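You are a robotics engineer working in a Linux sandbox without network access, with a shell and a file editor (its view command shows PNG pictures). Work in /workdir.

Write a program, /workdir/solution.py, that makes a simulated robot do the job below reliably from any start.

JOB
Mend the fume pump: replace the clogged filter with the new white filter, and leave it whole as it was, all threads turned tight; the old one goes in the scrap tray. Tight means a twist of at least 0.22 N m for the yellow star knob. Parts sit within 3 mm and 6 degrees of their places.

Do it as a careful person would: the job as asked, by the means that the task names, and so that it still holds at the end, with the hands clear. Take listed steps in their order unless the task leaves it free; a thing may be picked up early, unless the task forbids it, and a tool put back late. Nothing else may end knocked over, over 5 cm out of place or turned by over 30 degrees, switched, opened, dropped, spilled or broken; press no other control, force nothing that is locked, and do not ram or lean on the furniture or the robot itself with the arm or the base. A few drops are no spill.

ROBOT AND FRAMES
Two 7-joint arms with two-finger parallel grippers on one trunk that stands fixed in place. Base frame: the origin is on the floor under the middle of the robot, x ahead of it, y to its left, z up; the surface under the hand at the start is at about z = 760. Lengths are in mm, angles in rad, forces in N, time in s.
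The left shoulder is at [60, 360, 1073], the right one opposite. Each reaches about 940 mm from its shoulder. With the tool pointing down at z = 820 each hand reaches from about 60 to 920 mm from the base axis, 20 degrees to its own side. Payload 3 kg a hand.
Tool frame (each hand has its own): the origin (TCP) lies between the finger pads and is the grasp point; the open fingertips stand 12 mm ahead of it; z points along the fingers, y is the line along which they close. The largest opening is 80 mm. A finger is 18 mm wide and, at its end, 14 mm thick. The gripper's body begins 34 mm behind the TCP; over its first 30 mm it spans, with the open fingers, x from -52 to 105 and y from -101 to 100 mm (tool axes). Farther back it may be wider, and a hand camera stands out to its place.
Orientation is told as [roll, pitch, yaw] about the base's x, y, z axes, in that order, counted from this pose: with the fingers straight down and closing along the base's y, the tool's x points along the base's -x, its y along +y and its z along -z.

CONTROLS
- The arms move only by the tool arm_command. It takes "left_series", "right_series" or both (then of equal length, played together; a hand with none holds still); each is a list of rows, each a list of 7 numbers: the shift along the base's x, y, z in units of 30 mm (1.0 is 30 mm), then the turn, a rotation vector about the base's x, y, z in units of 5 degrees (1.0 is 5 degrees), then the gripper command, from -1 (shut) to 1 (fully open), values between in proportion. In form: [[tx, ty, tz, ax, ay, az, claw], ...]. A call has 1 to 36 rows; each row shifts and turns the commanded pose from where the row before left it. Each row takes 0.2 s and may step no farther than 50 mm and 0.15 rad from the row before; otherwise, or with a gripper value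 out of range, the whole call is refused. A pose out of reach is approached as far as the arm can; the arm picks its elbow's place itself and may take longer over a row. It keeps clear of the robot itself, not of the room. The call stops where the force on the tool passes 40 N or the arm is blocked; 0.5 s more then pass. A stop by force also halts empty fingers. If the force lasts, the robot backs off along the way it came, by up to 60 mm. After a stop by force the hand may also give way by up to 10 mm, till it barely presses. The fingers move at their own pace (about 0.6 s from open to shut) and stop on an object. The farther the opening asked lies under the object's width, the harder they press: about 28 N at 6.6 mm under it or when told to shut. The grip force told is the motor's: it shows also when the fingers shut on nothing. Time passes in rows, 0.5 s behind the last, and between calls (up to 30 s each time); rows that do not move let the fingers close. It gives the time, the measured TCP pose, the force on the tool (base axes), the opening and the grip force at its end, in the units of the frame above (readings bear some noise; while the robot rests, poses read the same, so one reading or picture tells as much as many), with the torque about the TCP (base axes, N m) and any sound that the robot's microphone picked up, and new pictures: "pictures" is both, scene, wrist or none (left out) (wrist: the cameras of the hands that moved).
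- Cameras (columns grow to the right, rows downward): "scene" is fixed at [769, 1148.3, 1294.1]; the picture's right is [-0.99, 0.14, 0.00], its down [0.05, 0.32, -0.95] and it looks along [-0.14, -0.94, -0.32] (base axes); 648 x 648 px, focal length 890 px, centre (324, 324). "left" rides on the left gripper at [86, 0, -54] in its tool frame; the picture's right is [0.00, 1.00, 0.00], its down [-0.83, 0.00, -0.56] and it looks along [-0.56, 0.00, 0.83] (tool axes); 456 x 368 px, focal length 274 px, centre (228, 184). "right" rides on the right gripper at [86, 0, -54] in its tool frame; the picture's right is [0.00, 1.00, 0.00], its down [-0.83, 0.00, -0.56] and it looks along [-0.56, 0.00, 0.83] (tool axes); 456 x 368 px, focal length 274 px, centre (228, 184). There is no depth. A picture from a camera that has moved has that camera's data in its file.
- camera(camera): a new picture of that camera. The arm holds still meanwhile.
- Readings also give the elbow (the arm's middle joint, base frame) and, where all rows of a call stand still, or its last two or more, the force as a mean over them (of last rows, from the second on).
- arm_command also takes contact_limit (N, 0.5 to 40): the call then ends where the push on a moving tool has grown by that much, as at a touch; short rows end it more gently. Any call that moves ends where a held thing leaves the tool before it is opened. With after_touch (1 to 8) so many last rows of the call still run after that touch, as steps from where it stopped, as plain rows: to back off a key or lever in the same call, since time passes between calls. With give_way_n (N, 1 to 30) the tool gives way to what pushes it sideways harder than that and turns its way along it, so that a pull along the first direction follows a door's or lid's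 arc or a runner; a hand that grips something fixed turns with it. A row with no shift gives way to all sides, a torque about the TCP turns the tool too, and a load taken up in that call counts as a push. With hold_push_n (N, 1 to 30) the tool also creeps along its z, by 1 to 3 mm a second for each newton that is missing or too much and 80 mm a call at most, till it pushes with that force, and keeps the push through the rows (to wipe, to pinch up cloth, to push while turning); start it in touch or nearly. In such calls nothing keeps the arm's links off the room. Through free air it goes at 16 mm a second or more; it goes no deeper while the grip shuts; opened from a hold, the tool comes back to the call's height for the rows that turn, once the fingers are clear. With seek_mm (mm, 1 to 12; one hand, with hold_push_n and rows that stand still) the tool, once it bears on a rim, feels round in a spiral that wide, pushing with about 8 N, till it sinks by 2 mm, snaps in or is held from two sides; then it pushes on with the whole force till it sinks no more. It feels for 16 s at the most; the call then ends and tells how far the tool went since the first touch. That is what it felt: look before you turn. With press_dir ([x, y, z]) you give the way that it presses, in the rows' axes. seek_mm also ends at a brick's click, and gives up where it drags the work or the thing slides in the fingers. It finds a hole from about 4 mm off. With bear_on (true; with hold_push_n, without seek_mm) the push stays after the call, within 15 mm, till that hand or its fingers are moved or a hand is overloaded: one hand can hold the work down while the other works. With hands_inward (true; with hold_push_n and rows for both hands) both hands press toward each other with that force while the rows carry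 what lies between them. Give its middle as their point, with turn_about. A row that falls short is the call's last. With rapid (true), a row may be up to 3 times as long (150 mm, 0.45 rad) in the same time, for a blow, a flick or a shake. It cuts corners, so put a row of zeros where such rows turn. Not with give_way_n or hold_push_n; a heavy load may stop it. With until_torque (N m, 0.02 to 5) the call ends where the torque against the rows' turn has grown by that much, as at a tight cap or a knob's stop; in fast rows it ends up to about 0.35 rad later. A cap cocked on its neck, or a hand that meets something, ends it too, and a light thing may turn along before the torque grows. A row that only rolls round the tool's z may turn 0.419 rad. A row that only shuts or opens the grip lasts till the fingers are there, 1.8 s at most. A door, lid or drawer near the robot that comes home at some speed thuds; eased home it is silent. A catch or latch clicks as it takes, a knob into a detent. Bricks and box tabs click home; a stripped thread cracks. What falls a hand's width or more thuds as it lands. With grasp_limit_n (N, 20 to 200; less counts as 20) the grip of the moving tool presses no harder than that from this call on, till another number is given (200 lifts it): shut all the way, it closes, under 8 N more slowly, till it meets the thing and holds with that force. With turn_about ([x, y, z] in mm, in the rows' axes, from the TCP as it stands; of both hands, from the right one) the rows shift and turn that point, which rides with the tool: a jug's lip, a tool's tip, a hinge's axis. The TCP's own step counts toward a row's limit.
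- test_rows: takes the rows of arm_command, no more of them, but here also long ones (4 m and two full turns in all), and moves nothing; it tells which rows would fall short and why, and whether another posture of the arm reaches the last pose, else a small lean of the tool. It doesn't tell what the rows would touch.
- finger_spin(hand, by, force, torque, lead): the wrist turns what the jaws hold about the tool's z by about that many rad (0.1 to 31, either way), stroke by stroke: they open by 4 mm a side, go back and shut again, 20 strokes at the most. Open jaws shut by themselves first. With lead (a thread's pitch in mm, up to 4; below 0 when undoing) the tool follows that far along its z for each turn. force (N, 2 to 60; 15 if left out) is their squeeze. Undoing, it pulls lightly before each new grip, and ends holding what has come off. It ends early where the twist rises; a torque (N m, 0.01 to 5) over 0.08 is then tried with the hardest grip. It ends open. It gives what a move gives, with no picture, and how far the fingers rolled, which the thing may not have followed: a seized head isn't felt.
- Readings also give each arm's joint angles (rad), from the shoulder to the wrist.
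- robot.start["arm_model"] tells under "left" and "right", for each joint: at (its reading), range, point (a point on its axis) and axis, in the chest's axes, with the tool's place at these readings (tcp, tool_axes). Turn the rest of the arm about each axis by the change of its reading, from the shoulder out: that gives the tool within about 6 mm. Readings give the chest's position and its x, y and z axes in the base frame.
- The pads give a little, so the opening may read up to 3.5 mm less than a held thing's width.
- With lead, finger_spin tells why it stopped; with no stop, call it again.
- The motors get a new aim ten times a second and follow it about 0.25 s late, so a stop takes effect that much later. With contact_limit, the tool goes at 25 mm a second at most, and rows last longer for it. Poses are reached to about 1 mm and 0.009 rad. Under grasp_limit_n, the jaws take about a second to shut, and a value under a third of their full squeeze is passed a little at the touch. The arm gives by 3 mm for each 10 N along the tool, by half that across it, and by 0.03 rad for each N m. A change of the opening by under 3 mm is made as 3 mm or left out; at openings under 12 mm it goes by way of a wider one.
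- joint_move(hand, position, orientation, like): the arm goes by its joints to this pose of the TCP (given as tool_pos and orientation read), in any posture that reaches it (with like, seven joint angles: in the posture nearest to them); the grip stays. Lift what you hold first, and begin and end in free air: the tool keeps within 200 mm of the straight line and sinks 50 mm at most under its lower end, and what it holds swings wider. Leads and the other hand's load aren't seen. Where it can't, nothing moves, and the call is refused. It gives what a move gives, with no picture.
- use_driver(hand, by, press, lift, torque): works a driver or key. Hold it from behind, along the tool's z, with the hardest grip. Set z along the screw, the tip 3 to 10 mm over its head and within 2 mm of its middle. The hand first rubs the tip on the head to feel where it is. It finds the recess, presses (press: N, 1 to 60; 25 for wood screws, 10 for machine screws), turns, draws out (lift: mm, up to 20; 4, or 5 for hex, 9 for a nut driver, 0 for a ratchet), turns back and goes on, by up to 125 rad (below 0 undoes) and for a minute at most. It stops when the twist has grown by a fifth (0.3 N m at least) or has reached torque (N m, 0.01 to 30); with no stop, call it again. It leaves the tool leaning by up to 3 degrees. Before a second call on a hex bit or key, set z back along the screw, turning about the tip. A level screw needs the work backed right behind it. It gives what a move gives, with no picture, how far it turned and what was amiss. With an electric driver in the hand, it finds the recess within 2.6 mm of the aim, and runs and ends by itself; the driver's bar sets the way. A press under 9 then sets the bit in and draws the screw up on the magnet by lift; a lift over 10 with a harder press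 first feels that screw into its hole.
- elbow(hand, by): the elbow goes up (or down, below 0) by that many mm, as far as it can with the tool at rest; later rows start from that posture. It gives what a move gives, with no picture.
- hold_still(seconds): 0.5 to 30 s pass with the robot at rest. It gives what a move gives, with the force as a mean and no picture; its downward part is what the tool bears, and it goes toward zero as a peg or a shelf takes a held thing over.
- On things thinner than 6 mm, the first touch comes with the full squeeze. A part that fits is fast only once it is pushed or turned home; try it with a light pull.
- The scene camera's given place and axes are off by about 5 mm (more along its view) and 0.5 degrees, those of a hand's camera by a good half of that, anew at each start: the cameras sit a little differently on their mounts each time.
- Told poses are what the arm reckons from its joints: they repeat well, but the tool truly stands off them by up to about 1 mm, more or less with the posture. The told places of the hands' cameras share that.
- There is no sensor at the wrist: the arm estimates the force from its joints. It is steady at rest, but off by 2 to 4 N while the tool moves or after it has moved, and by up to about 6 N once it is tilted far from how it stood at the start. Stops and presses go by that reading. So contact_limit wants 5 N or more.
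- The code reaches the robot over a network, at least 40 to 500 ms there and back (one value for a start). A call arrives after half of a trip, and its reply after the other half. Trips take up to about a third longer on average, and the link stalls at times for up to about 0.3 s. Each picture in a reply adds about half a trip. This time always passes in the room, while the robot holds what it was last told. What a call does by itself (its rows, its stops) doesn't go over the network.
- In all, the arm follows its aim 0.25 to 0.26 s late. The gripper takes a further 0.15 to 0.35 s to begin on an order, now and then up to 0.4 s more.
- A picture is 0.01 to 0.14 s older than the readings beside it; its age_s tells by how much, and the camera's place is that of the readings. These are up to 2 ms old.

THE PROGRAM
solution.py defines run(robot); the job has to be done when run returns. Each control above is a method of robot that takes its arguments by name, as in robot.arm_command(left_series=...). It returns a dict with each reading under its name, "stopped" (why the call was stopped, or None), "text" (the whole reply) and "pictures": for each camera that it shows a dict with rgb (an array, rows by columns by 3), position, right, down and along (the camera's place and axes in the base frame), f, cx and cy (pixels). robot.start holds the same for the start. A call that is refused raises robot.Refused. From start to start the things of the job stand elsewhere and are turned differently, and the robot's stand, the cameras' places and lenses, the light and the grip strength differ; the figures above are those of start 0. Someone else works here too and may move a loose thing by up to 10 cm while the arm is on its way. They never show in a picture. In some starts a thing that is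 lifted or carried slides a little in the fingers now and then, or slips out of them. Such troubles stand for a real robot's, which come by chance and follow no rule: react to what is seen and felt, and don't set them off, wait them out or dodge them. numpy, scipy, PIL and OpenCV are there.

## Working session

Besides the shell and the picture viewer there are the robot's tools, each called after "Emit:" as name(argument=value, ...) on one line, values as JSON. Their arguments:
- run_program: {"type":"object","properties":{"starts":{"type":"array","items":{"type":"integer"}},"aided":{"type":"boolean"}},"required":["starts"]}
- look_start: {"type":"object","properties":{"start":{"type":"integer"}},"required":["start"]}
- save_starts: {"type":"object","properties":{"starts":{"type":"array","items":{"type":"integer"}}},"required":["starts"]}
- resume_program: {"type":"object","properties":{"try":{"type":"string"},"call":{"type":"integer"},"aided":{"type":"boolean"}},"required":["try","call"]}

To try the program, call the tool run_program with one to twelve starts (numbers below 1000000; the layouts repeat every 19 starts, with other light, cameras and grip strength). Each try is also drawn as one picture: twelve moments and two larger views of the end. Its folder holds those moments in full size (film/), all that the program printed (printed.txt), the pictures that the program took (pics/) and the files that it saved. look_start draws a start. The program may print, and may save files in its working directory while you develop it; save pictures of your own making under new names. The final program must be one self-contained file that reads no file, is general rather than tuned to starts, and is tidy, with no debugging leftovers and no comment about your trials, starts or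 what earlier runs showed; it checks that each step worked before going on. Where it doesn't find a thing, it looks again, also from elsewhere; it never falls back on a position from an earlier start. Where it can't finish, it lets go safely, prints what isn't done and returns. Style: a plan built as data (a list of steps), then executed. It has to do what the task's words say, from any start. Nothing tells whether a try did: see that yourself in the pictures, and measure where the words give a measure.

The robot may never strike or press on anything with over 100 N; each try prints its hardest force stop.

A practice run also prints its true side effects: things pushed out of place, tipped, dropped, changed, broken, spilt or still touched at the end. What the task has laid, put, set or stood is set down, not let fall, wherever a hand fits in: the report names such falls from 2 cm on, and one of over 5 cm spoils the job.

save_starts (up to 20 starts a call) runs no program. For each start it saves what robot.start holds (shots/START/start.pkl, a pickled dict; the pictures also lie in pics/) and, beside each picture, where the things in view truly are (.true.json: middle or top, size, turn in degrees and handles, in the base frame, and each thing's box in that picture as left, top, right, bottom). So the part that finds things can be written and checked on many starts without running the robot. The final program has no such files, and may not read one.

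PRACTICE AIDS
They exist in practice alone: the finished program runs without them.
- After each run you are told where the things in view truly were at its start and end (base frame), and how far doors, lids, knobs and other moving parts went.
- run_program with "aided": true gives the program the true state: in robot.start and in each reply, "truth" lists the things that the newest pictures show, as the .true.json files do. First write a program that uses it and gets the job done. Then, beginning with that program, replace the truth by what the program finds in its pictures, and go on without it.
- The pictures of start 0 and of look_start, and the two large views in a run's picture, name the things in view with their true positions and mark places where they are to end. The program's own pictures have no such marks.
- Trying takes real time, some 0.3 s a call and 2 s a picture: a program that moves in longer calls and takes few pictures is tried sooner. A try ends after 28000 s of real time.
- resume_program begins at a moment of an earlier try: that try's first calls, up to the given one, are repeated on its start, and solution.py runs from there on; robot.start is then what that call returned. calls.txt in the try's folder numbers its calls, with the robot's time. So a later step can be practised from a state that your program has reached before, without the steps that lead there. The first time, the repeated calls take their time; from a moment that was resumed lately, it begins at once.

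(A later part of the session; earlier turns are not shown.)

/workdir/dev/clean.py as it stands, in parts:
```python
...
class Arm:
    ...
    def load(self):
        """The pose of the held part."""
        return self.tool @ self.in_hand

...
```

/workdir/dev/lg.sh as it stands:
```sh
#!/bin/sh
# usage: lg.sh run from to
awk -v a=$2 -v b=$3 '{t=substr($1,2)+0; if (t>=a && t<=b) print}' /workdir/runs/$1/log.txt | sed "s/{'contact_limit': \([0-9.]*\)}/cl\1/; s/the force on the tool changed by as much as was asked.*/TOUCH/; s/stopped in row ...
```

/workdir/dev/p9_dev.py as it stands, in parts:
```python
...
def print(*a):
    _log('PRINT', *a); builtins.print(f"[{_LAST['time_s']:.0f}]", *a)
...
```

Emit:
run_program(starts=[3,0,10,14,1,11], aided=true)

```text
start 3: the program ran to its end; ended at 1004 s after 374 calls; force stops 1, the hardest at 40 N; side effects: none; picture: runs/017_start3/film.png
truly, at the start (base frame, mm): white filter middle [489.0, -95.0, 782.0], turned 102.0 degrees; clamp disc middle [585.0, 20.0, 877.0], turned -90.0 degrees; clear cover middle [585.0, 20.0, 861.0], turned -90.0 degrees; yellow star knob middle [585.0, 20.0, 912.0], turned -90.0 degrees; clogged filter middle [585.0, 20.0, 848.0], turned -90.0 degrees; scrap tray top [615.0, 265.0, 762.0], turned -90.0 degrees; fume pump middle [585.0, 57.0, 836.0], turned -90.0 degrees; hex key middle [715.0, -140.0, 762.0], turned -85.0 degrees; scrap tray middle [615.0, 265.0, 770.0], turned -90.0 degrees; marker pen middle [715.0, -300.0, 769.0], turned -94.0 degrees; cooling tray middle [800.0, -80.0, 768.0], turned -90.0 degrees; pasted lamp board middle [780.0, -280.0, 762.0], turned -98.0 degrees; cross screwdriver middle [725.0, 260.0, 772.0], turned -87.0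 degrees; reflow plate dial middle [867.0, -278.0, 785.0], turned to 0.0 degrees (shut 0.0, open 120.0); bolt middle [778.0, 38.0, 768.0], turned 28.0 degrees; nut middle [747.0, 131.0, 765.0], turned -90.0 degrees
truly, at the end (base frame, mm): white filter middle [585.0, 20.0, 848.0], turned 157.0 degrees; clamp disc middle [585.0, 19.0, 877.0], turned -2.0 degrees; clear cover middle [586.0, 20.0, 861.0], turned -90.0 degrees; yellow star knob middle [532.0, -129.0, 771.0], turned -80.0 degrees; clogged filter middle [611.0, 266.0, 784.0], turned -65.0 degrees; scrap tray top [615.0, 265.0, 762.0], turned -90.0 degrees; scrap tray middle [615.0, 265.0, 770.0], turned -90.0 degrees; aa battery middle [736.0, -516.0, 767.0], turned -104.0 degrees
truly, parts that move: reflow plate dial turns from 0 (shut) to 120 (open) degrees: 0 at the start, 0 to 0 on the way, 0 at the end; parts scale tare button slides from 0 (shut) to 2 (open) mm: -0 at the start, -0 to -0 on the way, -0 at the end; cell tester button slides from 0 (shut) to 7 (open) mm: -0 at the start, -0 to -0 on the way, -0 at the end; cell tester contact slides from 0 (shut) to 7 (open) mm: -0 at the start, -0 to -0 on the way, -0 at the end
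[306] Trouble with the step 'put the clogged filter in the scrap tray': the clogged filter has slipped out of the fingers.
  [318] found clogged filter 90 [546. 420. 786.] [547.0, 419.0, 786.0] yaw -120.0 tilt 90
  [356] found clogged filter 0 [577. 436. 782.] [578.0, 435.0, 782.0] yaw -47.0 tilt 0
[419] Trouble with the step 'fit the new filter': the white filter has slipped out of the fingers.
  [431] found white filter 0 [ 588. -257.  782.] [589.0, -258.0, 782.0] yaw 112.0 tilt 0
[520] Trouble with the step 'put the clamp disc back': the clamp disc has slipped out of the fingers.
  [645] found clamp disc 178 [ 590. -116.  767.] [591.0, -116.0, 767.0] yaw 72.0 tilt 180
[764] Trouble with the step 'put the cover back': the clear cover has slipped out of the fingers.
  [794] found clear cover 90 [ 622. -252.  795.] [622.0, -252.0, 796.0] yaw -52.0 tilt 90
  [839] found clear cover 0 [ 590. -392.  800.] [590.0, -394.0, 800.0] yaw -130.0 tilt 0
[908] Trouble with the step 'screw the knob on tight': the yellow star knob has slipped out of the fingers.
  [932] found yellow star knob 178 [ 560. -154.  771.] [560.0, -155.0, 771.0] yaw 91.0 tilt 180
[975] Trouble with the step 'screw the knob on tight': the left hand did not get through.
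[976] Trouble with the step 'screw the knob on tight': the left hand did not get through.
[978] Trouble with the step 'screw the knob on tight': the left hand did not get through.
[978] Trouble with the step 'screw the knob on tight': the left hand did not get through.
[980] Trouble with the step 'put down what is held': the left hand did not get through.
[981] Trouble with the step 'put down what is held': the left hand did not get through.
[1004] Not done: screw the knob on tight.

start 0: the program ran to its end; ended at 1426 s after 386 calls; force stops 1, the hardest at 40 N; side effects: pump cover on the floor; picture: runs/017_start0/film.png
truly, at the start (base frame, mm): white filter middle [681.0, -156.0, 782.0], turned 121.0 degrees; clamp disc middle [735.0, 20.0, 877.0], turned -90.0 degrees; clear cover middle [735.0, 20.0, 861.0], turned -90.0 degrees; yellow star knob middle [735.0, 20.0, 912.0], turned -90.0 degrees; clogged filter middle [735.0, 20.0, 848.0], turned -90.0 degrees; scrap tray top [765.0, 265.0, 762.0], turned -90.0 degrees; marker pen middle [865.0, -300.0, 769.0], turned -94.0 degrees; hex key middle [865.0, -140.0, 762.0], turned -85.0 degrees; fume pump middle [735.0, 57.0, 836.0], turned -90.0 degrees; pasted lamp board middle [930.0, -280.0, 762.0], turned -98.0 degrees
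truly, at the end (base frame, mm): white filter middle [735.0, 19.0, 848.0], turned -167.0 degrees; clamp disc middle [736.0, 20.0, 877.0], turned 142.0 degrees; clear cover middle [380.0, -178.0, 40.0], turned 114.0 degrees; yellow star knob middle [774.0, -254.0, 771.0], turned 30.0 degrees; clogged filter middle [763.0, 264.0, 784.0], turned -82.0 degrees; scrap tray top [765.0, 265.0, 762.0], turned -90.0 degrees
truly, parts that move: cell tester button slides from 0 (shut) to 7 (open) mm: -0 at the start, -0 to -0 on the way, -0 at the end; parts scale tare button slides from 0 (shut) to 2 (open) mm: -0 at the start, -0 to -0 on the way, -0 at the end; reflow plate dial turns from 0 (shut) to 120 (open) degrees: 0 at the start, 0 to 0 on the way, 0 at the end; cell tester contact slides from 0 (shut) to 7 (open) mm: -0 at the start, -0 to -0 on the way, -0 at the end
[216] Trouble with the step 'set the clamp disc aside': the clamp disc has slipped out of the fingers.
  [227] found clamp disc 0 [ 752. -214.  767.] [751.0, -214.0, 767.0] yaw 103.0 tilt 0
[305] Trouble with the step 'put the clogged filter in the scrap tray': the clogged filter has slipped out of the fingers.
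  [329] found clogged filter 0 [798. 360. 782.] [798.0, 361.0, 782.0] yaw -74.0 tilt 0
[413] Trouble with the step 'fit the new filter': the white filter has slipped out of the fingers.
  [423] found white filter 91 [ 704. -346.  786.] [703.0, -346.0, 786.0] yaw 127.0 tilt 90
[444] Trouble with the step 'fit the new filter': the yellow star knob has slipped out of the fingers.
  [499] found white filter 0 [ 682. -287.  782.] [681.0, -286.0, 782.0] yaw 170.0 tilt 0
[583] Trouble with the step 'put the cover back': the clear cover has slipped out of the fingers.
[794] Trouble with the step 'put the cover back': the clear cover is nowhere to be seen.
[1005] Trouble with the step 'put the cover back': the clear cover is nowhere to be seen.
[1224] Trouble with the step 'put the cover back': the clear cover is nowhere to be seen.
[1414] Trouble with the step 'put the cover back': the clear cover is nowhere to be seen.
[1426] Not done: put the cover back; screw the knob on tight.

start 10: the program ran to its end; ended at 425 s after 147 calls; force stops 0; side effects: none; picture: runs/017_start10/film.png
truly, at the start (base frame, mm): white filter middle [692.0, -257.0, 782.0], turned -141.0 degrees; clamp disc middle [785.0, -80.0, 877.0], turned -90.0 degrees; clear cover middle [785.0, -80.0, 861.0], turned -90.0 degrees; yellow star knob middle [785.0, -80.0, 912.0], turned -90.0 degrees; clogged filter middle [785.0, -80.0, 848.0], turned -90.0 degrees; scrap tray top [815.0, 165.0, 762.0], turned -90.0 degrees
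truly, at the end (base frame, mm): white filter middle [692.0, -257.0, 782.0], turned -141.0 degrees; clamp disc middle [785.0, -80.0, 877.0], turned -90.0 degrees; clear cover middle [1018.0, -286.0, 800.0], turned -111.0 degrees; yellow star knob middle [795.0, -343.0, 771.0], turned 23.0 degrees; clogged filter middle [785.0, -80.0, 848.0], turned -90.0 degrees; scrap tray top [815.0, 165.0, 762.0], turned -90.0 degrees
truly, parts that move: cell tester button slides from 0 (shut) to 7 (open) mm: -0 at the start, -0 to -0 on the way, -0 at the end; parts scale tare button slides from 0 (shut) to 2 (open) mm: -0 at the start, -0 to -0 on the way, -0 at the end; cell tester contact slides from 0 (shut) to 7 (open) mm: -0 at the start, -0 to -0 on the way, -0 at the end; reflow plate dial turns from 0 (shut) to 120 (open) degrees: 0 at the start, 0 to 0 on the way, 0 at the end
[170] Trouble with the step 'set the knob aside': the yellow star knob has slipped out of the fingers.
  [182] found yellow star knob 59 [ 838. -389.  773.] [838.0, -390.0, 773.0] yaw 10.0 tilt 58
  [215] found yellow star knob 60 [ 805. -333.  773.] [805.0, -333.0, 773.0] yaw 1.0 tilt 58
  [247] found yellow star knob 0 [ 795. -343.  771.] [795.0, -343.0, 771.0] yaw 22.0 tilt 0
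[281] Trouble with the step 'set the cover aside': the clear cover has slipped out of the fingers.
  [395] found clear cover 178 [1019. -286.  801.] [1018.0, -286.0, 800.0] yaw -111.0 tilt 180
[395] Trouble with the step 'set the cover aside': no hand can take the clear cover as it lies.
[415] Trouble with the step 'set the cover aside': no hand can take the clear cover as it lies.
[418] Trouble with the step 'set the cover aside': no hand can take the clear cover as it lies.
[420] Trouble with the step 'set the cover aside': no hand can take the clear cover as it lies.
[424] Not done: set the cover aside; set the clamp disc aside; put the clogged filter in the scrap tray; fit the new filter; put the clamp disc back; put the cover back; screw the knob on tight.

start 14: the program ran to its end; ended at 1133 s after 516 calls; force stops 0; side effects: none; picture: runs/017_start14/film.png
truly, at the start (base frame, mm): white filter middle [632.0, -142.0, 782.0], turned 171.0 degrees; clamp disc middle [685.0, -30.0, 877.0], turned -90.0 degrees; clear cover middle [685.0, -30.0, 861.0], turned -90.0 degrees; yellow star knob middle [685.0, -30.0, 912.0], turned -90.0 degrees; clogged filter middle [685.0, -30.0, 848.0], turned -90.0 degrees; scrap tray top [715.0, 215.0, 762.0], turned -90.0 degrees; scrap tray middle [715.0, 215.0, 770.0], turned -90.0 degrees; fume pump middle [685.0, 7.0, 836.0], turned -90.0 degrees
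truly, at the end (base frame, mm): white filter middle [686.0, -31.0, 848.0], turned -63.0 degrees; clamp disc middle [686.0, -31.0, 877.0], turned 62.0 degrees; clear cover middle [685.0, -31.0, 860.0], turned -34.0 degrees; yellow star knob middle [685.0, -31.0, 912.0], turned 131.0 degrees; clogged filter middle [712.0, 217.0, 784.0], turned -132.0 degrees; scrap tray top [715.0, 215.0, 762.0], turned -90.0 degrees
truly, parts that move: cell tester button slides from 0 (shut) to 7 (open) mm: -0 at the start, -0 to -0 on the way, -0 at the end; parts scale tare button slides from 0 (shut) to 2 (open) mm: -0 at the start, -0 to -0 on the way, -0 at the end; reflow plate dial turns from 0 (shut) to 120 (open) degrees: 0 at the start, 0 to 0 on the way, 0 at the end; cell tester contact slides from 0 (shut) to 7 (open) mm: -0 at the start, -0 to -0 on the way, -0 at the end; top drawer unit drawer slides from 0 (shut) to 455 (open) mm: 0 at the start, 0 to 0 on the way, 0 at the end
[214] Trouble with the step 'set the clamp disc aside': the clamp disc has slipped out of the fingers.
  [225] found clamp disc 0 [ 684. -364.  767.] [684.0, -364.0, 767.0] yaw -29.0 tilt 0
[280] Trouble with the step 'set the clamp disc aside': the clamp disc has slipped out of the fingers.
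  [289] found clamp disc 0 [ 692. -395.  767.] [692.0, -395.0, 767.0] yaw -100.0 tilt 0
[371] Trouble with the step 'put the clogged filter in the scrap tray': the clogged filter has slipped out of the fingers.
  [381] found clogged filter 89 [650. 368. 786.] [649.0, 368.0, 786.0] yaw -120.0 tilt 90
  [420] found clogged filter 0 [699. 356. 782.] [698.0, 356.0, 782.0] yaw -119.0 tilt 180
[483] Trouble with the step 'fit the new filter': the white filter has slipped out of the fingers.
  [508] found white filter 89 [ 812. -254.  786.] [812.0, -254.0, 785.0] yaw 96.0 tilt 90
  [551] found white filter 90 [ 572. -204.  786.] [572.0, -204.0, 786.0] yaw -137.0 tilt 90
  [599] found white filter 0 [ 738. -397.  782.] [738.0, -397.0, 782.0] yaw -98.0 tilt 0
[615] Trouble with the step 'fit the new filter': the white filter has slipped out of the fingers.
  [624] found white filter 0 [ 741. -375.  782.] [741.0, -375.0, 782.0] yaw -92.0 tilt 0
[728] Trouble with the step 'put the cover back': the clear cover has slipped out of the fingers.
  [739] found clear cover 180 [ 658. -395.  800.] [658.0, -396.0, 800.0] yaw -3.0 tilt 180
[809] Trouble with the step 'put the cover back': the clear cover has slipped out of the fingers.
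  [818] found clear cover 0 [678. 381. 800.] [676.0, 381.0, 800.0] yaw 1.0 tilt 0
[900] Trouble with the step 'screw the knob on tight': the yellow star knob has slipped out of the fingers.
  [911] found yellow star knob 89 [ 744. -424.  775.] [744.0, -424.0, 776.0] yaw -19.0 tilt 90
  [946] found yellow star knob 60 [ 655. -273.  773.] [655.0, -273.0, 773.0] yaw -43.0 tilt 58
[1133] The pump is mended.

start 1: the program ran to its end; ended at 492 s after 206 calls; force stops 0; side effects: pump clogged was dropped, not set down; picture: runs/017_start1/film.png
truly, at the start (base frame, mm): white filter middle [564.0, -106.0, 782.0], turned 4.0 degrees; clamp disc middle [635.0, 20.0, 877.0], turned -90.0 degrees; clear cover middle [635.0, 20.0, 861.0], turned -90.0 degrees; yellow star knob middle [635.0, 20.0, 912.0], turned -90.0 degrees; clogged filter middle [635.0, 20.0, 848.0], turned -90.0 degrees; scrap tray top [665.0, 265.0, 762.0], turned -90.0 degrees; scrap tray middle [665.0, 265.0, 770.0], turned -90.0 degrees; parts scale tare button middle [784.0, 405.0, 779.0], slid to -0.0 (shut 0.0, open 2.0); cross screwdriver middle [775.0, 260.0, 772.0], turned -87.0 degrees; fume pump middle [635.0, 57.0, 836.0], turned -90.0 degrees; pliers middle [842.0, 270.0, 768.0], turned -96.0 degrees
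truly, at the end (base frame, mm): white filter middle [564.0, -106.0, 782.0], turned 4.0 degrees; clamp disc middle [582.0, -313.0, 767.0], turned 161.0 degrees; clear cover middle [682.0, 482.0, 800.0], turned -15.0 degrees; yellow star knob middle [637.0, -224.0, 771.0], turned -167.0 degrees; clogged filter middle [642.0, 345.0, 786.0], turned -82.0 degrees
truly, parts that move: parts scale tare button slides from 0 (shut) to 2 (open) mm: -0 at the start, -0 to -0 on the way, -0 at the end; cell tester button slides from 0 (shut) to 7 (open) mm: -0 at the start, -0 to -0 on the way, -0 at the end; reflow plate dial turns from 0 (shut) to 120 (open) degrees: 0 at the start, 0 to 0 on the way, 0 at the end; cell tester contact slides from 0 (shut) to 7 (open) mm: -0 at the start, -0 to -0 on the way, -0 at the end
[201] Trouble with the step 'set the cover aside': the clear cover has slipped out of the fingers.
  [212] found clear cover 147 [ 657. -354.  801.] [657.0, -354.0, 802.0] yaw 27.0 tilt 148
[258] Trouble with the step 'set the cover aside': the clear cover has slipped out of the fingers.
  [269] found clear cover 180 [ 683. -322.  800.] [683.0, -323.0, 800.0] yaw 25.0 tilt 180
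[355] Trouble with the step 'set the clamp disc aside': the clamp disc has slipped out of the fingers.
  [380] found clamp disc 0 [ 706. -137.  767.] [706.0, -137.0, 767.0] yaw -143.0 tilt 0
[442] Trouble with the step 'put the clogged filter in the scrap tray': the clogged filter has slipped out of the fingers.
  [453] found clogged filter 89 [641. 344. 786.] [642.0, 345.0, 786.0] yaw -82.0 tilt 90
[483] Trouble with the step 'put the clogged filter in the scrap tray': no hand can take the clogged filter as it lies.
[486] Trouble with the step 'put the clogged filter in the scrap tray': no hand can take the clogged filter as it lies.
[488] Trouble with the step 'put the clogged filter in the scrap tray': no hand can take the clogged filter as it lies.
[489] Trouble with the step 'put the clogged filter in the scrap tray': no hand can take the clogged filter as it lies.
[492] Not done: put the clogged filter in the scrap tray; fit the new filter; put the clamp disc back; put the cover back; screw the knob on tight.

start 11: the program ran to its end; ended at 796 s after 351 calls; force stops 0; side effects: none; picture: runs/017_start11/film.png
truly, at the start (base frame, mm): white filter middle [641.0, -216.0, 782.0], turned -8.0 degrees; clamp disc middle [635.0, -80.0, 877.0], turned -90.0 degrees; clear cover middle [635.0, -80.0, 861.0], turned -90.0 degrees; yellow star knob middle [635.0, -80.0, 912.0], turned -90.0 degrees; clogged filter middle [635.0, -80.0, 848.0], turned -90.0 degrees; scrap tray top [665.0, 165.0, 762.0], turned -90.0 degrees; scrap tray middle [665.0, 165.0, 770.0], turned -90.0 degrees; sticky notes middle [990.0, 240.0, 1125.0], turned -90.0 degrees; parts scale tare button middle [784.0, 305.0, 779.0], slid to -0.0 (shut 0.0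, open 2.0); cross screwdriver middle [775.0, 160.0, 772.0], turned -87.0 degrees; insulating tape middle [990.0, 380.0, 1129.0], turned -90.0 degrees; insulating tape middle [990.0, 379.0, 1148.0], turned -90.0 degrees; hex key middle [765.0, -240.0, 762.0], turned -85.0 degrees; pliers middle [842.0, 170.0, 768.0], turned -96.0 degrees; fume pump middle [635.0, -43.0, 836.0], turned -90.0 degrees; marker pen middle [765.0, -400.0, 769.0], turned -94.0 degrees
truly, at the end (base frame, mm): white filter middle [635.0, -80.0, 848.0], turned 41.0 degrees; clamp disc middle [636.0, -80.0, 877.0], turned 62.0 degrees; clear cover middle [649.0, 340.0, 800.0], turned 45.0 degrees; yellow star knob middle [601.0, -345.0, 771.0], turned -59.0 degrees; clogged filter middle [661.0, 165.0, 784.0], turned -100.0 degrees
truly, parts that move: parts scale tare button slides from 0 (shut) to 2 (open) mm: -0 at the start, -0 to -0 on the way, -0 at the end; cell tester button slides from 0 (shut) to 7 (open) mm: -0 at the start, -0 to -0 on the way, -0 at the end; reflow plate dial turns from 0 (shut) to 120 (open) degrees: 0 at the start, 0 to 0 on the way, 0 at the end; cell tester contact slides from 0 (shut) to 7 (open) mm: -0 at the start, -0 to -0 on the way, -0 at the end; top drawer unit drawer slides from 0 (shut) to 455 (open) mm: 0 at the start, 0 to 0 on the way, 0 at the end
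[270] Trouble with the step 'put the clogged filter in the scrap tray': the clogged filter has slipped out of the fingers.
  [281] found clogged filter 0 [639. 293. 782.] [637.0, 292.0, 782.0] yaw -90.0 tilt 0
[363] Trouble with the step 'fit the new filter': the white filter has slipped out of the fingers.
  [373] found white filter 0 [ 647. -409.  782.] [646.0, -408.0, 782.0] yaw 3.0 tilt 0
[452] Trouble with the step 'put the clamp disc back': the clamp disc has slipped out of the fingers.
  [493] found clamp disc 178 [ 768. -266.  767.] [767.0, -266.0, 767.0] yaw -12.0 tilt 180
  [590] found clear cover 0 [ 619. -569.  800.] [618.0, -570.0, 800.0] yaw -130.0 tilt 0
[624] Trouble with the step 'put the cover back': the clear cover has slipped out of the fingers.
  [634] found clear cover 180 [ 601. -460.  800.] [600.0, -459.0, 800.0] yaw -70.0 tilt 180
[703] Trouble with the step 'put the cover back': the left hand did not get through.
[728] Trouble with the step 'put the cover back': the left hand did not get through.
[754] Trouble with the step 'put the cover back': the left hand did not get through.
[779] Trouble with the step 'put the cover back': the left hand did not get through.
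[796] Not done: put the cover back; screw the knob on tight.
```

```bash
cd /workdir/dev; ./lg.sh 017_start3 930 982 220; echo; ./lg.sh 017_start11 630 730 220
```

```text
[930.9 #348] r 14 [556.3,-217.5,1030.4] [ 0. 0. 87.5] F [1.1,0.8,0.1] T -0.04 gap 79.6 e[-0.8 0.7 0.4] stops so far: 1,the hardest at 40 N
[932.0 #349] pic 79 right [556.2,-217.5,1030.3] gap 79.6
[932.0 #349] seek_fallen knob [ 559.7 -154.4 770.2] head 31 tilt 177.7 r=0.86 (3.7s) TRUE [560.0,-155.0,771.0] yaw 91.0 tilt 180
[938.4 #350] r 8 [559.7,-152.7,830.7] [ 0. 15.2 91.1] F [0.6,0.3,0.8] T 0.06 gap 42.6 e[ 0.2 1.2 -0.4] stops so far: 1,the hardest at 40 N
[939.6 #351] pic 80 right [559.7,-153.2,830.8] gap 42.6
[939.6 #351] seek_near knob [ 560.1 -154.8 771.4] head 31 tilt 177.7 r=0.87 (0.2s) TRUE [560.0,-155.0,771.0] yaw 91.0 tilt 180
[941.1 #352] r 1 [559.4,-154.2,815.9] [-0.1 15.1 91.1] F [0.2,1.1,0.7] T 0.04 gap 42.6 e[-0.5 0.1 -0.2] stops so far: 1,the hardest at 40 N
[943.6 #353] r 8 cl8 [559.7,-154.1,786.6] [-0.1 15.1 91.1] F [0.9,1.2,0.6] T 0.03 gap 42.6 stops so far: 1,the hardest at 40 N
[945.6 #354] r 1 [559.6,-154.4,786.5] [ 0.3 15. 90.8] F [1.0,0.8,-0.1] T 0.04 gap 17.1 e[-0.1 -0.2 0.2] stops so far: 1,the hardest at 40 N
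[948.2 #355] r 9 [524.9,-129.8,1050.1] [-0.2 -0.2 90. ] F [-0.1,0.9,-0.2] T -0.02 gap 17.1 e[-0.2 0.2 0.1] stops so far: 1,the hardest at 40 N
[951.5 #356] r 12 [524.9,-129.7,1050.0] [ 84.2 -90. 5.7] F [1.8,0.1,0.8] T 0.32 gap 17.1 e[-0.2 0.3 0. ] stops so far: 1,the hardest at 40 N
[958.9 #357] l 29 [526.1,-72.9,1056.9] [ 89.5 -89.9 -179.4] F [0.5,1.1,-0.3] T 0.19 gap 58.3 e[1.2 0.1 0.7] stops so far: 1,the hardest at 40 N
[962.1 #358] l 8 cl8 [524.1,-103.4,1056.3] [ 94.1 -89.9 176.1] F [1.7,2.2,-1.0] T -0.03 gap 58.3 stops so far: 1,the hardest at 40 N
[963.7 #359] l 1 [525.1,-103.3,1056.4] [ 92.2 -89.9 178. ] F [3.7,1.4,-1.3] T 0.0 gap 30.8 e[ 0.6 -0.1 0.1] stops so far: 1,the hardest at 40 N
[965.2 #360] r 1 [525.8,-130.4,1049.8] [ 47.6 -89.8 42.5] F [0.8,1.6,-0.6] T 0.07 gap 33.1 e[ 0.8 -0.5 -0.2] stops so far: 1,the hardest at 40 N
[966.5 #361] r 2 [524.7,-189.2,1050.1] [172.5 -89.9 -82.5] F [1.3,1.3,-0.5] T 0.23 gap 33.1 e[-0.4 0.8 0.1] stops so far: 1,the hardest at 40 N
[970.7 #362] r 17 [428.9,-480.5,1090.5] [0.1 0. 0.2] F [1.0,0.3,0.6] T -0.02 gap 33.1 e[-1.1 -0.5 0.5] stops so far: 1,the hardest at 40 N
[973.8 #363] l 11 [523.9,-104.4,1057.0] [ -0.2 -12.9 -89.9] F [-0.2,-2.3,-1.1] T 0.02 gap 30.8 e[-1. -1.4 0.8] stops so far: 1,the hardest at 40 N
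[973.8 #363] PARK left [ 558.8 -221.3 760. ]
[975.2 #364] l 11 [533.1,-131.1,1033.4] [ 0. -12.8 -80.6] F [-0.5,-1.0,-0.3] T 0.06 gap 30.8 e[-25.9 90.4 203.7] stops so far: 1,the hardest at 40 N
[975.2 #364] PRINT Trouble with the step 'screw the knob on tight': the left hand did not get through.
[975.2 #364] STEP screw the knob on tight
[975.2 #364] PARK left [ 558.8 -221.3 760. ]
[976.3 #365] l 9 [532.9,-130.9,1033.3] [ 0. -12.8 -80.6] F [-0.5,-0.9,-0.3] T 0.06 gap 30.8 e[-25.8 90.7 203.6] stops so far: 1,the hardest at 40 N
[976.3 #365] PRINT Trouble with the step 'screw the knob on tight': the left hand did not get through.
[976.3 #365] STEP screw the knob on tight
[976.3 #365] PARK left [ 558.8 -221.3 760. ]
[977.5 #366] l 15 [532.8,-131.1,1032.4] [ 0. -12.9 -80.1] F [1.2,-0.3,-1.0] T 0.04 gap 30.8 e[-26.2 90.2 202.7] stops so far: 1,the hardest at 40 N
[977.5 #366] PRINT Trouble with the step 'screw the knob on tight': the left hand did not get through.
[977.5 #366] STEP screw the knob on tight
[977.5 #366] PARK left [ 558.8 -221.3 760. ]
[978.5 #367] l 10 [532.8,-131.0,1032.3] [ 0. -12.8 -80.1] F [1.5,-0.2,-0.9] T 0.08 gap 30.8 e[-26.2 90.5 202.6] stops so far: 1,the hardest at 40 N
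[978.5 #367] PRINT Trouble with the step 'screw the knob on tight': the left hand did not get through.
[978.5 #367] PARK left [ 558.8 -221.3 760. ]
[979.6 #368] l 10 [532.8,-131.0,1032.3] [ 0. -12.8 -80.1] F [1.4,-0.2,-1.0] T 0.09 gap 30.8 e[-26.2 90.5 202.6] stops so far: 1,the hardest at 40 N
[979.6 #368] PRINT Trouble with the step 'put down what is held': the left hand did not get through.
[979.6 #368] PARK left [ 558.8 -221.3 760. ]
[980.7 #369] l 10 [532.8,-131.0,1032.3] [ 0. -12.8 -80.1] F [1.3,-0.2,-1.0] T 0.08 gap 30.8 e[-26.2 90.5 202.6] stops so far: 1,the hardest at 40 N
[980.7 #369] PRINT Trouble with the step 'put down what is held': the left hand did not get through.

[633.4 #276] r 14 [559.3,-508.3,1029.6] [ 0.1 0.1 55.2] F [-1.7,-2.2,-0.1] T 0.02 gap 79.6 e[ 0.6 -0.8 -0.4] 
[634.3 #277] pic 57 right [559.2,-507.6,1030.0] gap 79.6
[634.3 #277] seek_fallen clear cover [ 601.2 -459.7 798. ] head -0 tilt 179.9 r=0.72 (3.9s) TRUE [600.0,-459.0,800.0] yaw -70.0 tilt 180
[641.9 #278] r 12 [602.0,-460.3,878.4] [ 0. 15.2 -10.4] F [-1.3,-0.4,-0.8] T 0.01 gap 79.6 e[ 0.8 -0.5 0.9] 
[642.8 #279] pic 58 right [602.2,-460.2,878.4] gap 79.6
[642.8 #279] seek_near clear cover [ 600.3 -460.6 800.3] head 0 tilt 179.9 r=0.86 (0.1s) TRUE [600.0,-459.0,800.0] yaw -70.0 tilt 180
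[643.9 #280] r 1 [600.2,-460.6,862.8] [ 0. 15.1 -10.8] F [-1.9,-2.1,0.3] T 0.05 gap 79.6 e[-0.2 0. 0.3] 
[646.3 #281] r 8 cl8 [600.3,-460.6,831.5] [ 0. 15.1 -10.8] F [-0.7,-2.8,-1.1] T 0.05 gap 79.6 
[648.1 #282] r 1 [600.1,-460.6,831.4] [ -0.1 15. -10.8] F [-0.8,-2.8,-0.9] T 0.06 gap 71.2 e[-0.2 0. -0.6] 
[652.8 #283] r 20 [576.1,-231.1,1050.0] [ 0. 0.2 89.8] F [-1.6,-1.4,-1.4] T 0.06 gap 71.2 e[ 0.1 -0.3 0. ] 
[656.1 #284] r 13 [575.8,-230.1,1050.5] [-53.8 -90. 144. ] F [-0.4,-0.8,0.7] T 0.2 gap 71.2 e[-0.2 0.7 0.5] 
[663.2 #285] l 31 [576.0,-130.0,1069.4] [169.1 -89.9 101.1] F [-0.8,-0.2,-2.2] T 0.05 gap 52.9 e[0.4 0.7 0.1] 
[665.5 #286] l 8 cl8 [575.8,-160.6,1069.2] [149.5 -90. 120.8] F [-3.3,-0.9,-1.4] T 0.35 gap 52.9 
[667.3 #287] l 1 [575.3,-160.6,1069.1] [131.8 -90. 137.9] F [-2.6,0.4,-0.2] T -0.08 gap 27.3 e[-0.4 0.1 -0.2] 
[668.4 #288] r 1 [576.2,-230.9,1049.9] [ -94.4 -90. -175.6] F [0.1,-1.5,0.5] T 0.23 gap 80.0 e[ 0.3 -0.4 -0.3] 
[669.5 #289] r 2 [576.3,-290.9,1050.4] [-78.9 -90. 168.9] F [-1.6,0.8,1.6] T -0.04 gap 80.0 e[ 0.3 -0.1 0.4] 
[673.5 #290] r 17 [430.7,-480.0,1089.7] [ 0.2 -0.1 -0.3] F [-0.7,-1.4,0.5] T -0.01 gap 80.0 e[ 0.7 0. -0.3] 
[676.2 #291] l 11 [575.9,-160.0,1069.3] [ 0.2 -30.2 -90. ] F [-1.4,-0.5,-1.7] T 0.03 gap 27.3 e[ 0.3 0.7 -0. ] 
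[676.2 #291] PARK left [649.2 340.2 760. ]
[681.3 #292] l 20 [649.0,340.2,886.6] [ 0.1 -22.6 -2.1] F [-0.4,1.1,0.3] T 0.07 gap 27.1 e[ 0.1 -0.1 -1.5] 
[682.1 #293] pic 59 left [649.0,340.3,886.8] gap 27.1
[682.1 #293] seek_held clear cover [655. 341.1 843.3] head -13 tilt 5.6 r=0.73 (0.9s) TRUE [654.0,341.0,845.0] yaw 52.0 tilt 6
[684.1 #294] l 1 [647.0,339.5,879.0] [ 0. -19.3 -2.1] F [2.6,0.8,0.4] T 0.16 gap 27.1 e[-0.4 -0. -0.3] 
[687.1 #295] l 11 cl7.0 [647.8,339.5,843.9] [ 0. -19.3 -2.1] F [-2.0,-0.4,0.3] T -0.05 gap 27.1 row11 TOUCH
[688.4 #296] l 1 [647.8,339.6,843.9] [ 0. -19.3 -2.1] F [-1.9,-0.5,0.2] T -0.04 gap 43.0 e[0.3 0.1 0. ] 
[689.5 #297] l 2 [646.8,340.2,889.0] [ 0. -19.3 -2.1] F [-1.1,-1.8,1.0] T -0.08 gap 43.0 e[-0.8 0.6 0.1] 
[690.3 #298] pic 60 left [646.9,339.9,888.9] gap 43.0
[690.3 #298] seek_near clear cover [648.7 342.5 800.2] head -5 tilt 0.0 r=0.65 (0.1s) TRUE [650.0,342.0,800.0] yaw 51.0 tilt 0
[692.5 #299] l 3 [648.7,342.5,885.8] [ 0. 0.4 -1.4] F [1.7,1.4,1.9] T 0.05 gap 52.9 e[ 0. 0. -0.2] 
[693.4 #300] pic 61 left [648.8,342.6,885.9] gap 52.9
[693.4 #300] seek_near clear cover [648.4 342.9 800.2] head -14 tilt 0.0 r=0.72 (0.1s) TRUE [650.0,342.0,800.0] yaw 51.0 tilt 0
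[694.6 #301] l 1 [648.6,342.5,870.6] [-0.2 0. -1.8] F [-0.4,0.6,0.4] T 0.02 gap 52.9 e[ 0.2 -0.4 -0.4] 
[696.9 #302] l 8 cl8 [648.9,342.7,840.9] [-0.1 0.2 -1.7] F [0.9,0.8,1.4] T 0.03 gap 52.9 
[698.7 #303] l 1 [648.9,342.7,841.2] [-0.1 0.1 -1.7] F [1.5,1.3,2.3] T 0.05 gap 27.1 e[0.2 0. 0.2] 
[703.1 #304] l 18 [632.5,-33.3,1013.9] [ 0.3 0.1 -34. ] F [1.4,1.7,0.8] T 0.08 gap 27.1 e[ 1.4 33.9 -0.4] 
[703.1 #304] PRINT Trouble with the step 'put the cover back': the left hand did not get through.
[703.1 #304] STEP put the cover back
[703.1 #304] PARK left [649.2 340.2 760. ]
[707.2 #305] l 16 [648.8,340.0,887.8] [ 0.1 0. -51.5] F [0.5,0.4,-0.2] T -0.07 gap 27.1 e[-0.7 0.2 -0.4] 
[708.0 #306] pic 62 left [648.6,339.8,888.1] gap 27.1
[708.0 #306] seek_held clear cover [649.7 339.7 845.3] head -64 tilt 0.2 r=0.66 (0.7s) TRUE [650.0,340.0,847.0] yaw 1.0 tilt 0
[709.8 #307] l 1 [648.3,340.2,878.1] [ -0.4 -0.2 -52.1] F [0.2,1.5,1.1] T 0.04 gap 27.1 e[ 0.2 -0.3 0. ] 
[712.9 #308] l 11 cl7.0 [648.7,340.4,841.2] [ 0. 0.1 -52.1] F [1.4,1.4,0.7] T 0.01 gap 27.1 row11 TOUCH
[714.2 #309] l 1 [648.6,340.4,841.2] [ 0. 0.1 -52. ] F [1.4,1.4,0.9] T 0.0 gap 43.0 e[0.1 0. 0. ] 
[715.3 #310] l 2 [648.5,340.9,886.3] [ 0. 0. -52.1] F [0.3,-0.6,1.7] T -0.11 gap 43.0 e[-0. 0.5 0.1] 
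[716.2 #311] pic 63 left [648.4,340.8,886.1] gap 43.0
[716.2 #311] seek_near clear cover [648.6 341.5 800.2] head -75 tilt 0.0 r=0.67 (0.1s) TRUE [649.0,340.0,800.0] yaw 0.0 tilt 0
[718.0 #312] l 1 [648.4,340.8,886.1] [ 0. 0.1 -52. ] F [0.3,-0.6,2.1] T -0.11 gap 52.9 e[-0.2 -0.7 0.1] 
[718.9 #313] pic 64 left [648.4,340.8,886.1] gap 52.9
[718.9 #313] seek_near clear cover [648.6 341.5 800.2] head -64 tilt 0.0 r=0.68 (0.1s) TRUE [649.0,340.0,800.0] yaw 0.0 tilt 0
[720.1 #314] l 1 [648.5,341.6,870.4] [ 0.2 -0.3 -51.5] F [2.4,0.5,-1.2] T -0.03 gap 52.9 e[-0.1 0.1 -0.6] 
[722.4 #315] l 8 cl8 [648.5,341.2,841.4] [ 0.1 -0.2 -51.7] F [1.0,0.0,0.8] T -0.06 gap 52.9 
[724.2 #316] l 1 [648.8,341.6,841.8] [ -0.4 -0.4 -51.6] F [1.2,0.5,2.3] T -0.11 gap 27.1 e[0.3 0.2 0.6] 
[728.5 #317] l 18 [631.0,-36.5,1014.0] [ 0. -0.5 -38. ] F [2.2,2.2,0.6] T -0.06 gap 27.1 e[ 1.1 29.7 -1. ] 
[728.5 #317] PRINT Trouble with the step 'put the cover back': the left hand did not get through.
[728.5 #317] STEP put the cover back
[728.5 #317] PARK left [649.2 340.2 760. ]
```

```bash
cd /workdir/runs; ls 017_start11 | head; grep -n "^30[34]\b" 017_start11/calls.txt | cut -c1-600; head -c 600 017_start11/calls.txt; for s in 3 0; do grep -n -B4 -A1 -m1 "stops so far" 017_start$s/log.txt | cut -c1-260; done; python3 - <<'E'
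import pickle
s=pickle.load(open('/workdir/shots/0/start.pkl','rb'))
import json
for side in ('left','right'):
    print(side)
    m=s['arm_model'][side]
    print(json.dumps(m,default=lambda x:x.tolist())[:1800])
E
```

```text
calls.txt
film
film.png
log.txt
pics
pics.pkl
printed.txt
solution.py
303:303 698.7 s arm_command
304:304 703.1 s arm_command
1 2.2 s arm_command
2 4.0 s arm_command
3 4.9 s arm_command
4 10.8 s arm_command
5 11.7 s arm_command
6 17.1 s arm_command
7 18.0 s arm_command
8 21.3 s arm_command
9 22.2 s arm_command
10 26.1 s arm_command
11 26.9 s arm_command
12 28.6 s arm_command
13 31.1 s arm_command
14 31.9 s arm_command
15 35.8 s arm_command
16 37.7 s arm_command
17 38.5 s arm_command
18 41.6 s arm_command
19 42.5 s arm_command
20 45.0 s arm_command
21 47.4 s arm_command
22 48.9 s arm_command
23 52.5 s arm_command
24 53.7 s arm_command
25 56.8 s arm_command
26 58.6 s arm_command
27 62.5 s arm_command
28 63.7 s arm_comm444-[887.7 #331]    r 8 {'contact_limit': 8} [553.4, -221.8, 776.5] [-0.1  0.  15.6] F [0.3, 1.5, 1.2] T -0.09 gap 58.1   
445-[890.0 #332]    r 1  [553.4, -221.8, 776.6] [ 0.   0.  15.5] F [0.4, 1.4, 1.1] T -0.09 gap 30.8 e[ 0.1 -0.2 -0.1]  
446-[894.2 #333]    r 16  [537.0, -257.4, 984.8] [ 0.1 -0.1 86.5] F [1.0, 0.1, -0.4] T 0.1 gap 30.8 e[-0.6  0.2 -0.2]  
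447-[897.8 #334]    r 14  [537.5, -258.4, 985.0] [-179.2  -80.3  -93.6] F [0.2, -0.6, -0.3] T 0.15 gap 30.8 e[-0.1 -0.8  0. ]  
448:[899.7 #335]    r 4  [537.4, -256.7, 879.1] [-179.8  -80.2  -93.1] F [1.4, 0.9, 2.5] T 0.25 gap 30.8 e[-0.2  0.9  4.1] stopped in row 4 (right hand): the force on the tool passed its limit at 40 N (the reading stops so far: 1, the hardest at 40 N
449-stopped in row 4 (right hand): the force on the tool passed its limit at 40 N (the readings are from after the stop); the commanded pose is now the measured one
174-[283.4 #127]    l 1  [734.7, 18.9, 872.9] [  0.  -29.8 -26.8] F [1.1, 0.3, 0.4] T 0.09 gap 51.0 e[0.7 0.5 0.1]  
175-[287.8 #128]    l 19 {'contact_limit': 10} [734.4, 18.6, 965.7] [  0.  -29.7 -26.8] F [1.0, -0.8, -2.1] T 0.0 gap 51.0   
176-[291.2 #129]    l 14  [694.6, 417.6, 984.1] [  0.    0.1 -29.9] F [1.0, -0.1, -1.1] T -0.1 gap 51.0 e[-0.3 -1.2 -0.9]  
177-[295.0 #130]    l 16  [695.0, 419.1, 985.5] [179.7 -59.8 150.4] F [-0.9, -0.8, -0.5] T 0.25 gap 51.2 e[0.1 0.3 0.5]  
178:[296.6 #131]    l 4  [694.7, 418.9, 889.9] [-179.9  -59.9  149.8] F [-2.0, 0.7, 1.6] T 0.22 gap 51.2 e[-0.2  0.1 14.9] stopped in row 4 (left hand): the force on the tool passed its limit at 40 N (the readings stops so far: 1, the hardest at 40 N
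179-stopped in row 4 (left hand): the force on the tool passed its limit at 40 N (the readings are from after the stop); the commanded pose is now the measured one
left
{"at": [0.1405, -0.39654, 0.14434, 2.31884, 0.05829, 1.21754, 0.25307], "range": [[-2.86234, 2.86234], [-1.72788, 1.72788], [-2.86234, 2.86234], [0.10472, 3.03687], [-2.86234, 2.86234], [-0.57596, 3.12414], [-3.64774, 2.07694]], "point": [[60.0, 360.0, 0.0], [60.0, 360.0, 0.0], [-60.8, 377.1, 291.5], [12.1, 354.8, 323.0], [387.2, 252.7, 266.8], [387.2, 252.7, 266.8], [472.2, 230.8, 159.7]], "axis": [[0.0, 0.0, -1.0], [0.14, 0.9902, 0.0], [0.3824, -0.054, -0.9224], [0.2699, 0.9613, 0.0556], [-0.9078, 0.2348, 0.3474], [0.2508, 0.968, 0.0009], [0.0012, -0.0013, 1.0]], "slides": [false, false, false, false, false, false, false], "tcp": [472.1, 230.9, 59.7], "tool_axes": [[-1.0, 0.0003, 0.0012], [0.0003, 1.0, 0.0013], [-0.0012, 0.0013, -1.0]]}
right
{"at": [0.1316, 0.16458, 0.0857, 1.76994, -0.01466, 1.20637, 0.22235], "range": [[-2.86234, 2.86234], [-1.72788, 1.72788], [-2.86234, 2.86234], [0.10472, 3.03687], [-2.86234, 2.86234], [-0.57596, 3.12414], [-3.64774, 2.07694]], "point": [[60.0, -360.0, 0.0], [60.0, -360.0, 0.0], [111.3, -353.2, 311.7], [190.8, -335.6, 298.3], [569.8, -251.5, 238.9], [569.8, -251.5, 238.9], [655.8, -232.1, 132.0]], "axis": [[0.0, 0.0, 1.0], [-0.1312, 0.9914, 0.0], [0.1625, 0.0215, 0.9865], [-0.2145, 0.9766, 0.014], [0.9119, 0.2053, -0.3553], [-0.2196, 0.9756, 0.0003], [0.0011, 0.0005, -1.0]], "slides": [false, false, false, false, false, false, false], "tcp": [655.9, -232.0, 32.0], "tool_axes": [[-1.0, 0.001, -0.0011], [0.001, 1.0, 0.0005], [0.0011, 0.0005, -1.0]]}
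```

```bash
cd /workdir; cat > solution.py <<'E'
import numpy as np
def run(robot):
    s = robot.start
    print(s['text'][:1500])
    r = robot.test_rows(left_series=[[0,-0.6,0,0,0,0,-1]]*4)
    print(r['text'][:1200])
E
```

```text
(no output)
```

Emit:
resume_program(try="017_start11", call=304)

```text
start 11: the program ran to its end; ended at 703 s after 1 calls; force stops 0; side effects: pump cover is still touched; picture: runs/018_start11/film.png
truly, at the start (base frame, mm): white filter middle [641.0, -216.0, 782.0], turned -8.0 degrees; clamp disc middle [635.0, -80.0, 877.0], turned -90.0 degrees; clear cover middle [635.0, -80.0, 861.0], turned -90.0 degrees; yellow star knob middle [635.0, -80.0, 912.0], turned -90.0 degrees; clogged filter middle [635.0, -80.0, 848.0], turned -90.0 degrees; scrap tray top [665.0, 165.0, 762.0], turned -90.0 degrees; scrap tray middle [665.0, 165.0, 770.0], turned -90.0 degrees; sticky notes middle [990.0, 240.0, 1125.0], turned -90.0 degrees; parts scale tare button middle [784.0, 305.0, 779.0], slid to -0.0 (shut 0.0, open 2.0); cross screwdriver middle [775.0, 160.0, 772.0], turned -87.0 degrees; insulating tape middle [990.0, 380.0, 1129.0], turned -90.0 degrees; insulating tape middle [990.0, 379.0, 1148.0], turned -90.0 degrees; hex key middle [765.0, -240.0, 762.0], turned -85.0 degrees; pliers middle [842.0, 170.0, 768.0], turned -96.0 degrees; fume pump middle [635.0, -43.0, 836.0], turned -90.0 degrees; marker pen middle [765.0, -400.0, 769.0], turned -94.0 degrees
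truly, at the end (base frame, mm): white filter middle [635.0, -80.0, 848.0], turned 41.0 degrees; clamp disc middle [636.0, -80.0, 877.0], turned 62.0 degrees; clear cover middle [633.0, -33.0, 974.0], turned 18.0 degrees; yellow star knob middle [601.0, -345.0, 771.0], turned -59.0 degrees; clogged filter middle [661.0, 165.0, 784.0], turned -100.0 degrees; scrap tray top [665.0, 165.0, 762.0], turned -90.0 degrees; fume pump middle [635.0, -43.0, 836.0], turned -90.0 degrees; nut middle [808.0, -28.0, 765.0], turned -30.0 degrees; nut middle [802.0, 16.0, 765.0], turned -70.0 degrees; nut middle [797.0, 31.0, 765.0], turned -90.0 degrees; bolt middle [828.0, -62.0, 768.0], turned 28.0 degrees; fixings tray middle [830.0, -20.0, 769.0], turned -90.0 degrees; scrap tray middle [665.0, 165.0, 770.0], turned -90.0 degrees; bolt middle [844.0, -5.0, 768.0], turned 13.0 degrees; bolt middle [851.0, 22.0, 768.0], turned -16.0 degrees; bolt middle [857.0, -38.0, 768.0], turned -62.0 degrees
truly, parts that move: parts scale tare button slides from 0 (shut) to 2 (open) mm: -0 at the start, -0 to -0 on the way, -0 at the end; cell tester button slides from 0 (shut) to 7 (open) mm: -0 at the start, -0 to -0 on the way, -0 at the end; reflow plate dial turns from 0 (shut) to 120 (open) degrees: 0 at the start, 0 to 0 on the way, 0 at the end; top drawer unit drawer slides from 0 (shut) to 455 (open) mm: 0 at the start, 0 to 0 on the way, 0 at the end
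time_s: 703.1
left_tool_pos: [632.5, -33.2, 1014.1]
left_orientation: [0.005, 0.002, -0.593]
left_force: [1.4, 1.7, 0.8]
left_ft_torque: [-0.19, 0.29, 0.08]
left_finger_gap: 27.1
left_grip_force: 36.0
left_joint angles: [2.861, -1.197, -1.611, 1.429, -1.199, 1.59, 0.55]
left_elbow: [367.1, 363.1, 1185.2]
left hand out of reach, approached as far as the arm can: row 18 (row 18: joint 1 at its end (1 is at the shoulder); short by 35.0 mm and 0.052 rad)
right_tool_pos: [430.1, -479.2, 1089.3]
right_orientation: [0.003, 0.0, 0.004]
right_force: [-1.1, -1.3, -1.7]
right_ft_torque: [0.22, -0.2, -0.03]
right_finger_gap: 80.0
right_grip_force: 0.1
right_joint angles: [-2.773, 0.618, 2.538, 2.512, -0.36, 1.183, -0.007]
right_elbow: [-42.1, -449.9, 1369.9]
left joints allow a turn about the tool's z of: [4.189, -1.396]
chest position: [-0.0, 0.1, 1073.0]
chest axes: [[1.0, 0.0, 0.0], [0.0, 1.0, -0.0001], [0.0, 0.0001, 1.0]]
left hand would fall short: row 1, 2, 3, 4 (row 1: joint 1 at its end (1 is at the shoulder); short by 18.0 mm and 0.0 rad; another posture of the arm reaches the last pose)
```

Emit:
resume_program(try="017_start3", call=364)

```text
start 3: the program ran to its end; ended at 976 s after 1 calls; force stops 1, the hardest at 40 N; side effects: pump knob is still touched; picture: runs/019_start3/film.png
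truly, at the start (base frame, mm): white filter middle [489.0, -95.0, 782.0], turned 102.0 degrees; clamp disc middle [585.0, 20.0, 877.0], turned -90.0 degrees; clear cover middle [585.0, 20.0, 861.0], turned -90.0 degrees; yellow star knob middle [585.0, 20.0, 912.0], turned -90.0 degrees; clogged filter middle [585.0, 20.0, 848.0], turned -90.0 degrees; scrap tray top [615.0, 265.0, 762.0], turned -90.0 degrees; fume pump middle [585.0, 57.0, 836.0], turned -90.0 degrees; hex key middle [715.0, -140.0, 762.0], turned -85.0 degrees; scrap tray middle [615.0, 265.0, 770.0], turned -90.0 degrees; marker pen middle [715.0, -300.0, 769.0], turned -94.0 degrees; cooling tray middle [800.0, -80.0, 768.0], turned -90.0 degrees; pasted lamp board middle [780.0, -280.0, 762.0], turned -98.0 degrees; cross screwdriver middle [725.0, 260.0, 772.0], turned -87.0 degrees; reflow plate dial middle [867.0, -278.0, 785.0], turned to 0.0 degrees (shut 0.0, open 120.0); bolt middle [778.0, 38.0, 768.0], turned 28.0 degrees; nut middle [747.0, 131.0, 765.0], turned -90.0 degrees
truly, at the end (base frame, mm): white filter middle [585.0, 20.0, 848.0], turned 157.0 degrees; clamp disc middle [585.0, 19.0, 877.0], turned -2.0 degrees; clear cover middle [586.0, 20.0, 861.0], turned -90.0 degrees; yellow star knob middle [533.0, -132.0, 1022.0], turned -81.0 degrees; clogged filter middle [611.0, 266.0, 784.0], turned -65.0 degrees; scrap tray top [615.0, 265.0, 762.0], turned -90.0 degrees; fume pump middle [585.0, 57.0, 836.0], turned -90.0 degrees; hex key middle [715.0, -140.0, 762.0], turned -85.0 degrees; marker pen middle [715.0, -300.0, 769.0], turned -94.0 degrees; cooling tray middle [800.0, -80.0, 768.0], turned -90.0 degrees; pasted lamp board middle [780.0, -280.0, 762.0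], turned -98.0 degrees; bolt middle [778.0, 38.0, 768.0], turned 28.0 degrees; nut middle [758.0, 72.0, 765.0], turned -30.0 degrees; nut middle [743.0, 103.0, 765.0], turned -50.0 degrees; fixings tray middle [780.0, 80.0, 769.0], turned -90.0 degrees; nut middle [752.0, 116.0, 765.0], turned -70.0 degrees
truly, parts that move: reflow plate dial turns from 0 (shut) to 120 (open) degrees: 0 at the start, 0 to 0 on the way, 0 at the end; parts scale tare button slides from 0 (shut) to 2 (open) mm: -0 at the start, -0 to -0 on the way, -0 at the end; cell tester button slides from 0 (shut) to 7 (open) mm: -0 at the start, -0 to -0 on the way, -0 at the end; cell tester contact slides from 0 (shut) to 7 (open) mm: -0 at the start, -0 to -0 on the way, -0 at the end; top drawer unit drawer slides from 0 (shut) to 455 (open) mm: 0 at the start, 0 to 0 on the way, 0 at the end
time_s: 975.2
left_tool_pos: [532.9, -131.1, 1033.4]
left_orientation: [0.0, -0.223, -1.407]
left_force: [-0.5, -1.0, -0.3]
left_ft_torque: [0.1, 0.05, 0.06]
left_finger_gap: 30.8
left_grip_force: 31.8
left_joint angles: [2.859, -1.126, -1.599, 1.674, -1.122, 1.278, -0.038]
left_elbow: [358.0, 361.1, 1207.2]
left hand out of reach, approached as far as the arm can: row 2 (row 2: joint 1 at its end (1 is at the shoulder); short by 16.0 mm and 0.07 rad)
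right_tool_pos: [430.2, -481.0, 1090.2]
right_orientation: [0.002, 0.0, 0.0]
right_force: [0.2, -0.3, 0.4]
right_ft_torque: [0.01, -0.07, -0.06]
right_finger_gap: 33.1
right_grip_force: 0.0
right_joint angles: [-1.232, -0.737, 0.787, 2.494, 0.524, 1.262, -0.768]
right_elbow: [58.9, -181.0, 1346.0]
left joints allow a turn about the tool's z of: [3.491, -2.094]
chest position: [0.3, -0.0, 1072.9]
chest axes: [[1.0, 0.0, 0.0], [0.0, 1.0, 0.0], [0.0, 0.0, 1.0]]
stops so far: 1, the hardest at 40 N
left hand would fall short: row 1, 2, 3, 4 (row 1: joint 1 at its end (1 is at the shoulder); short by 18.0 mm and 0.0 rad; another posture of the arm reaches the last pose)
```

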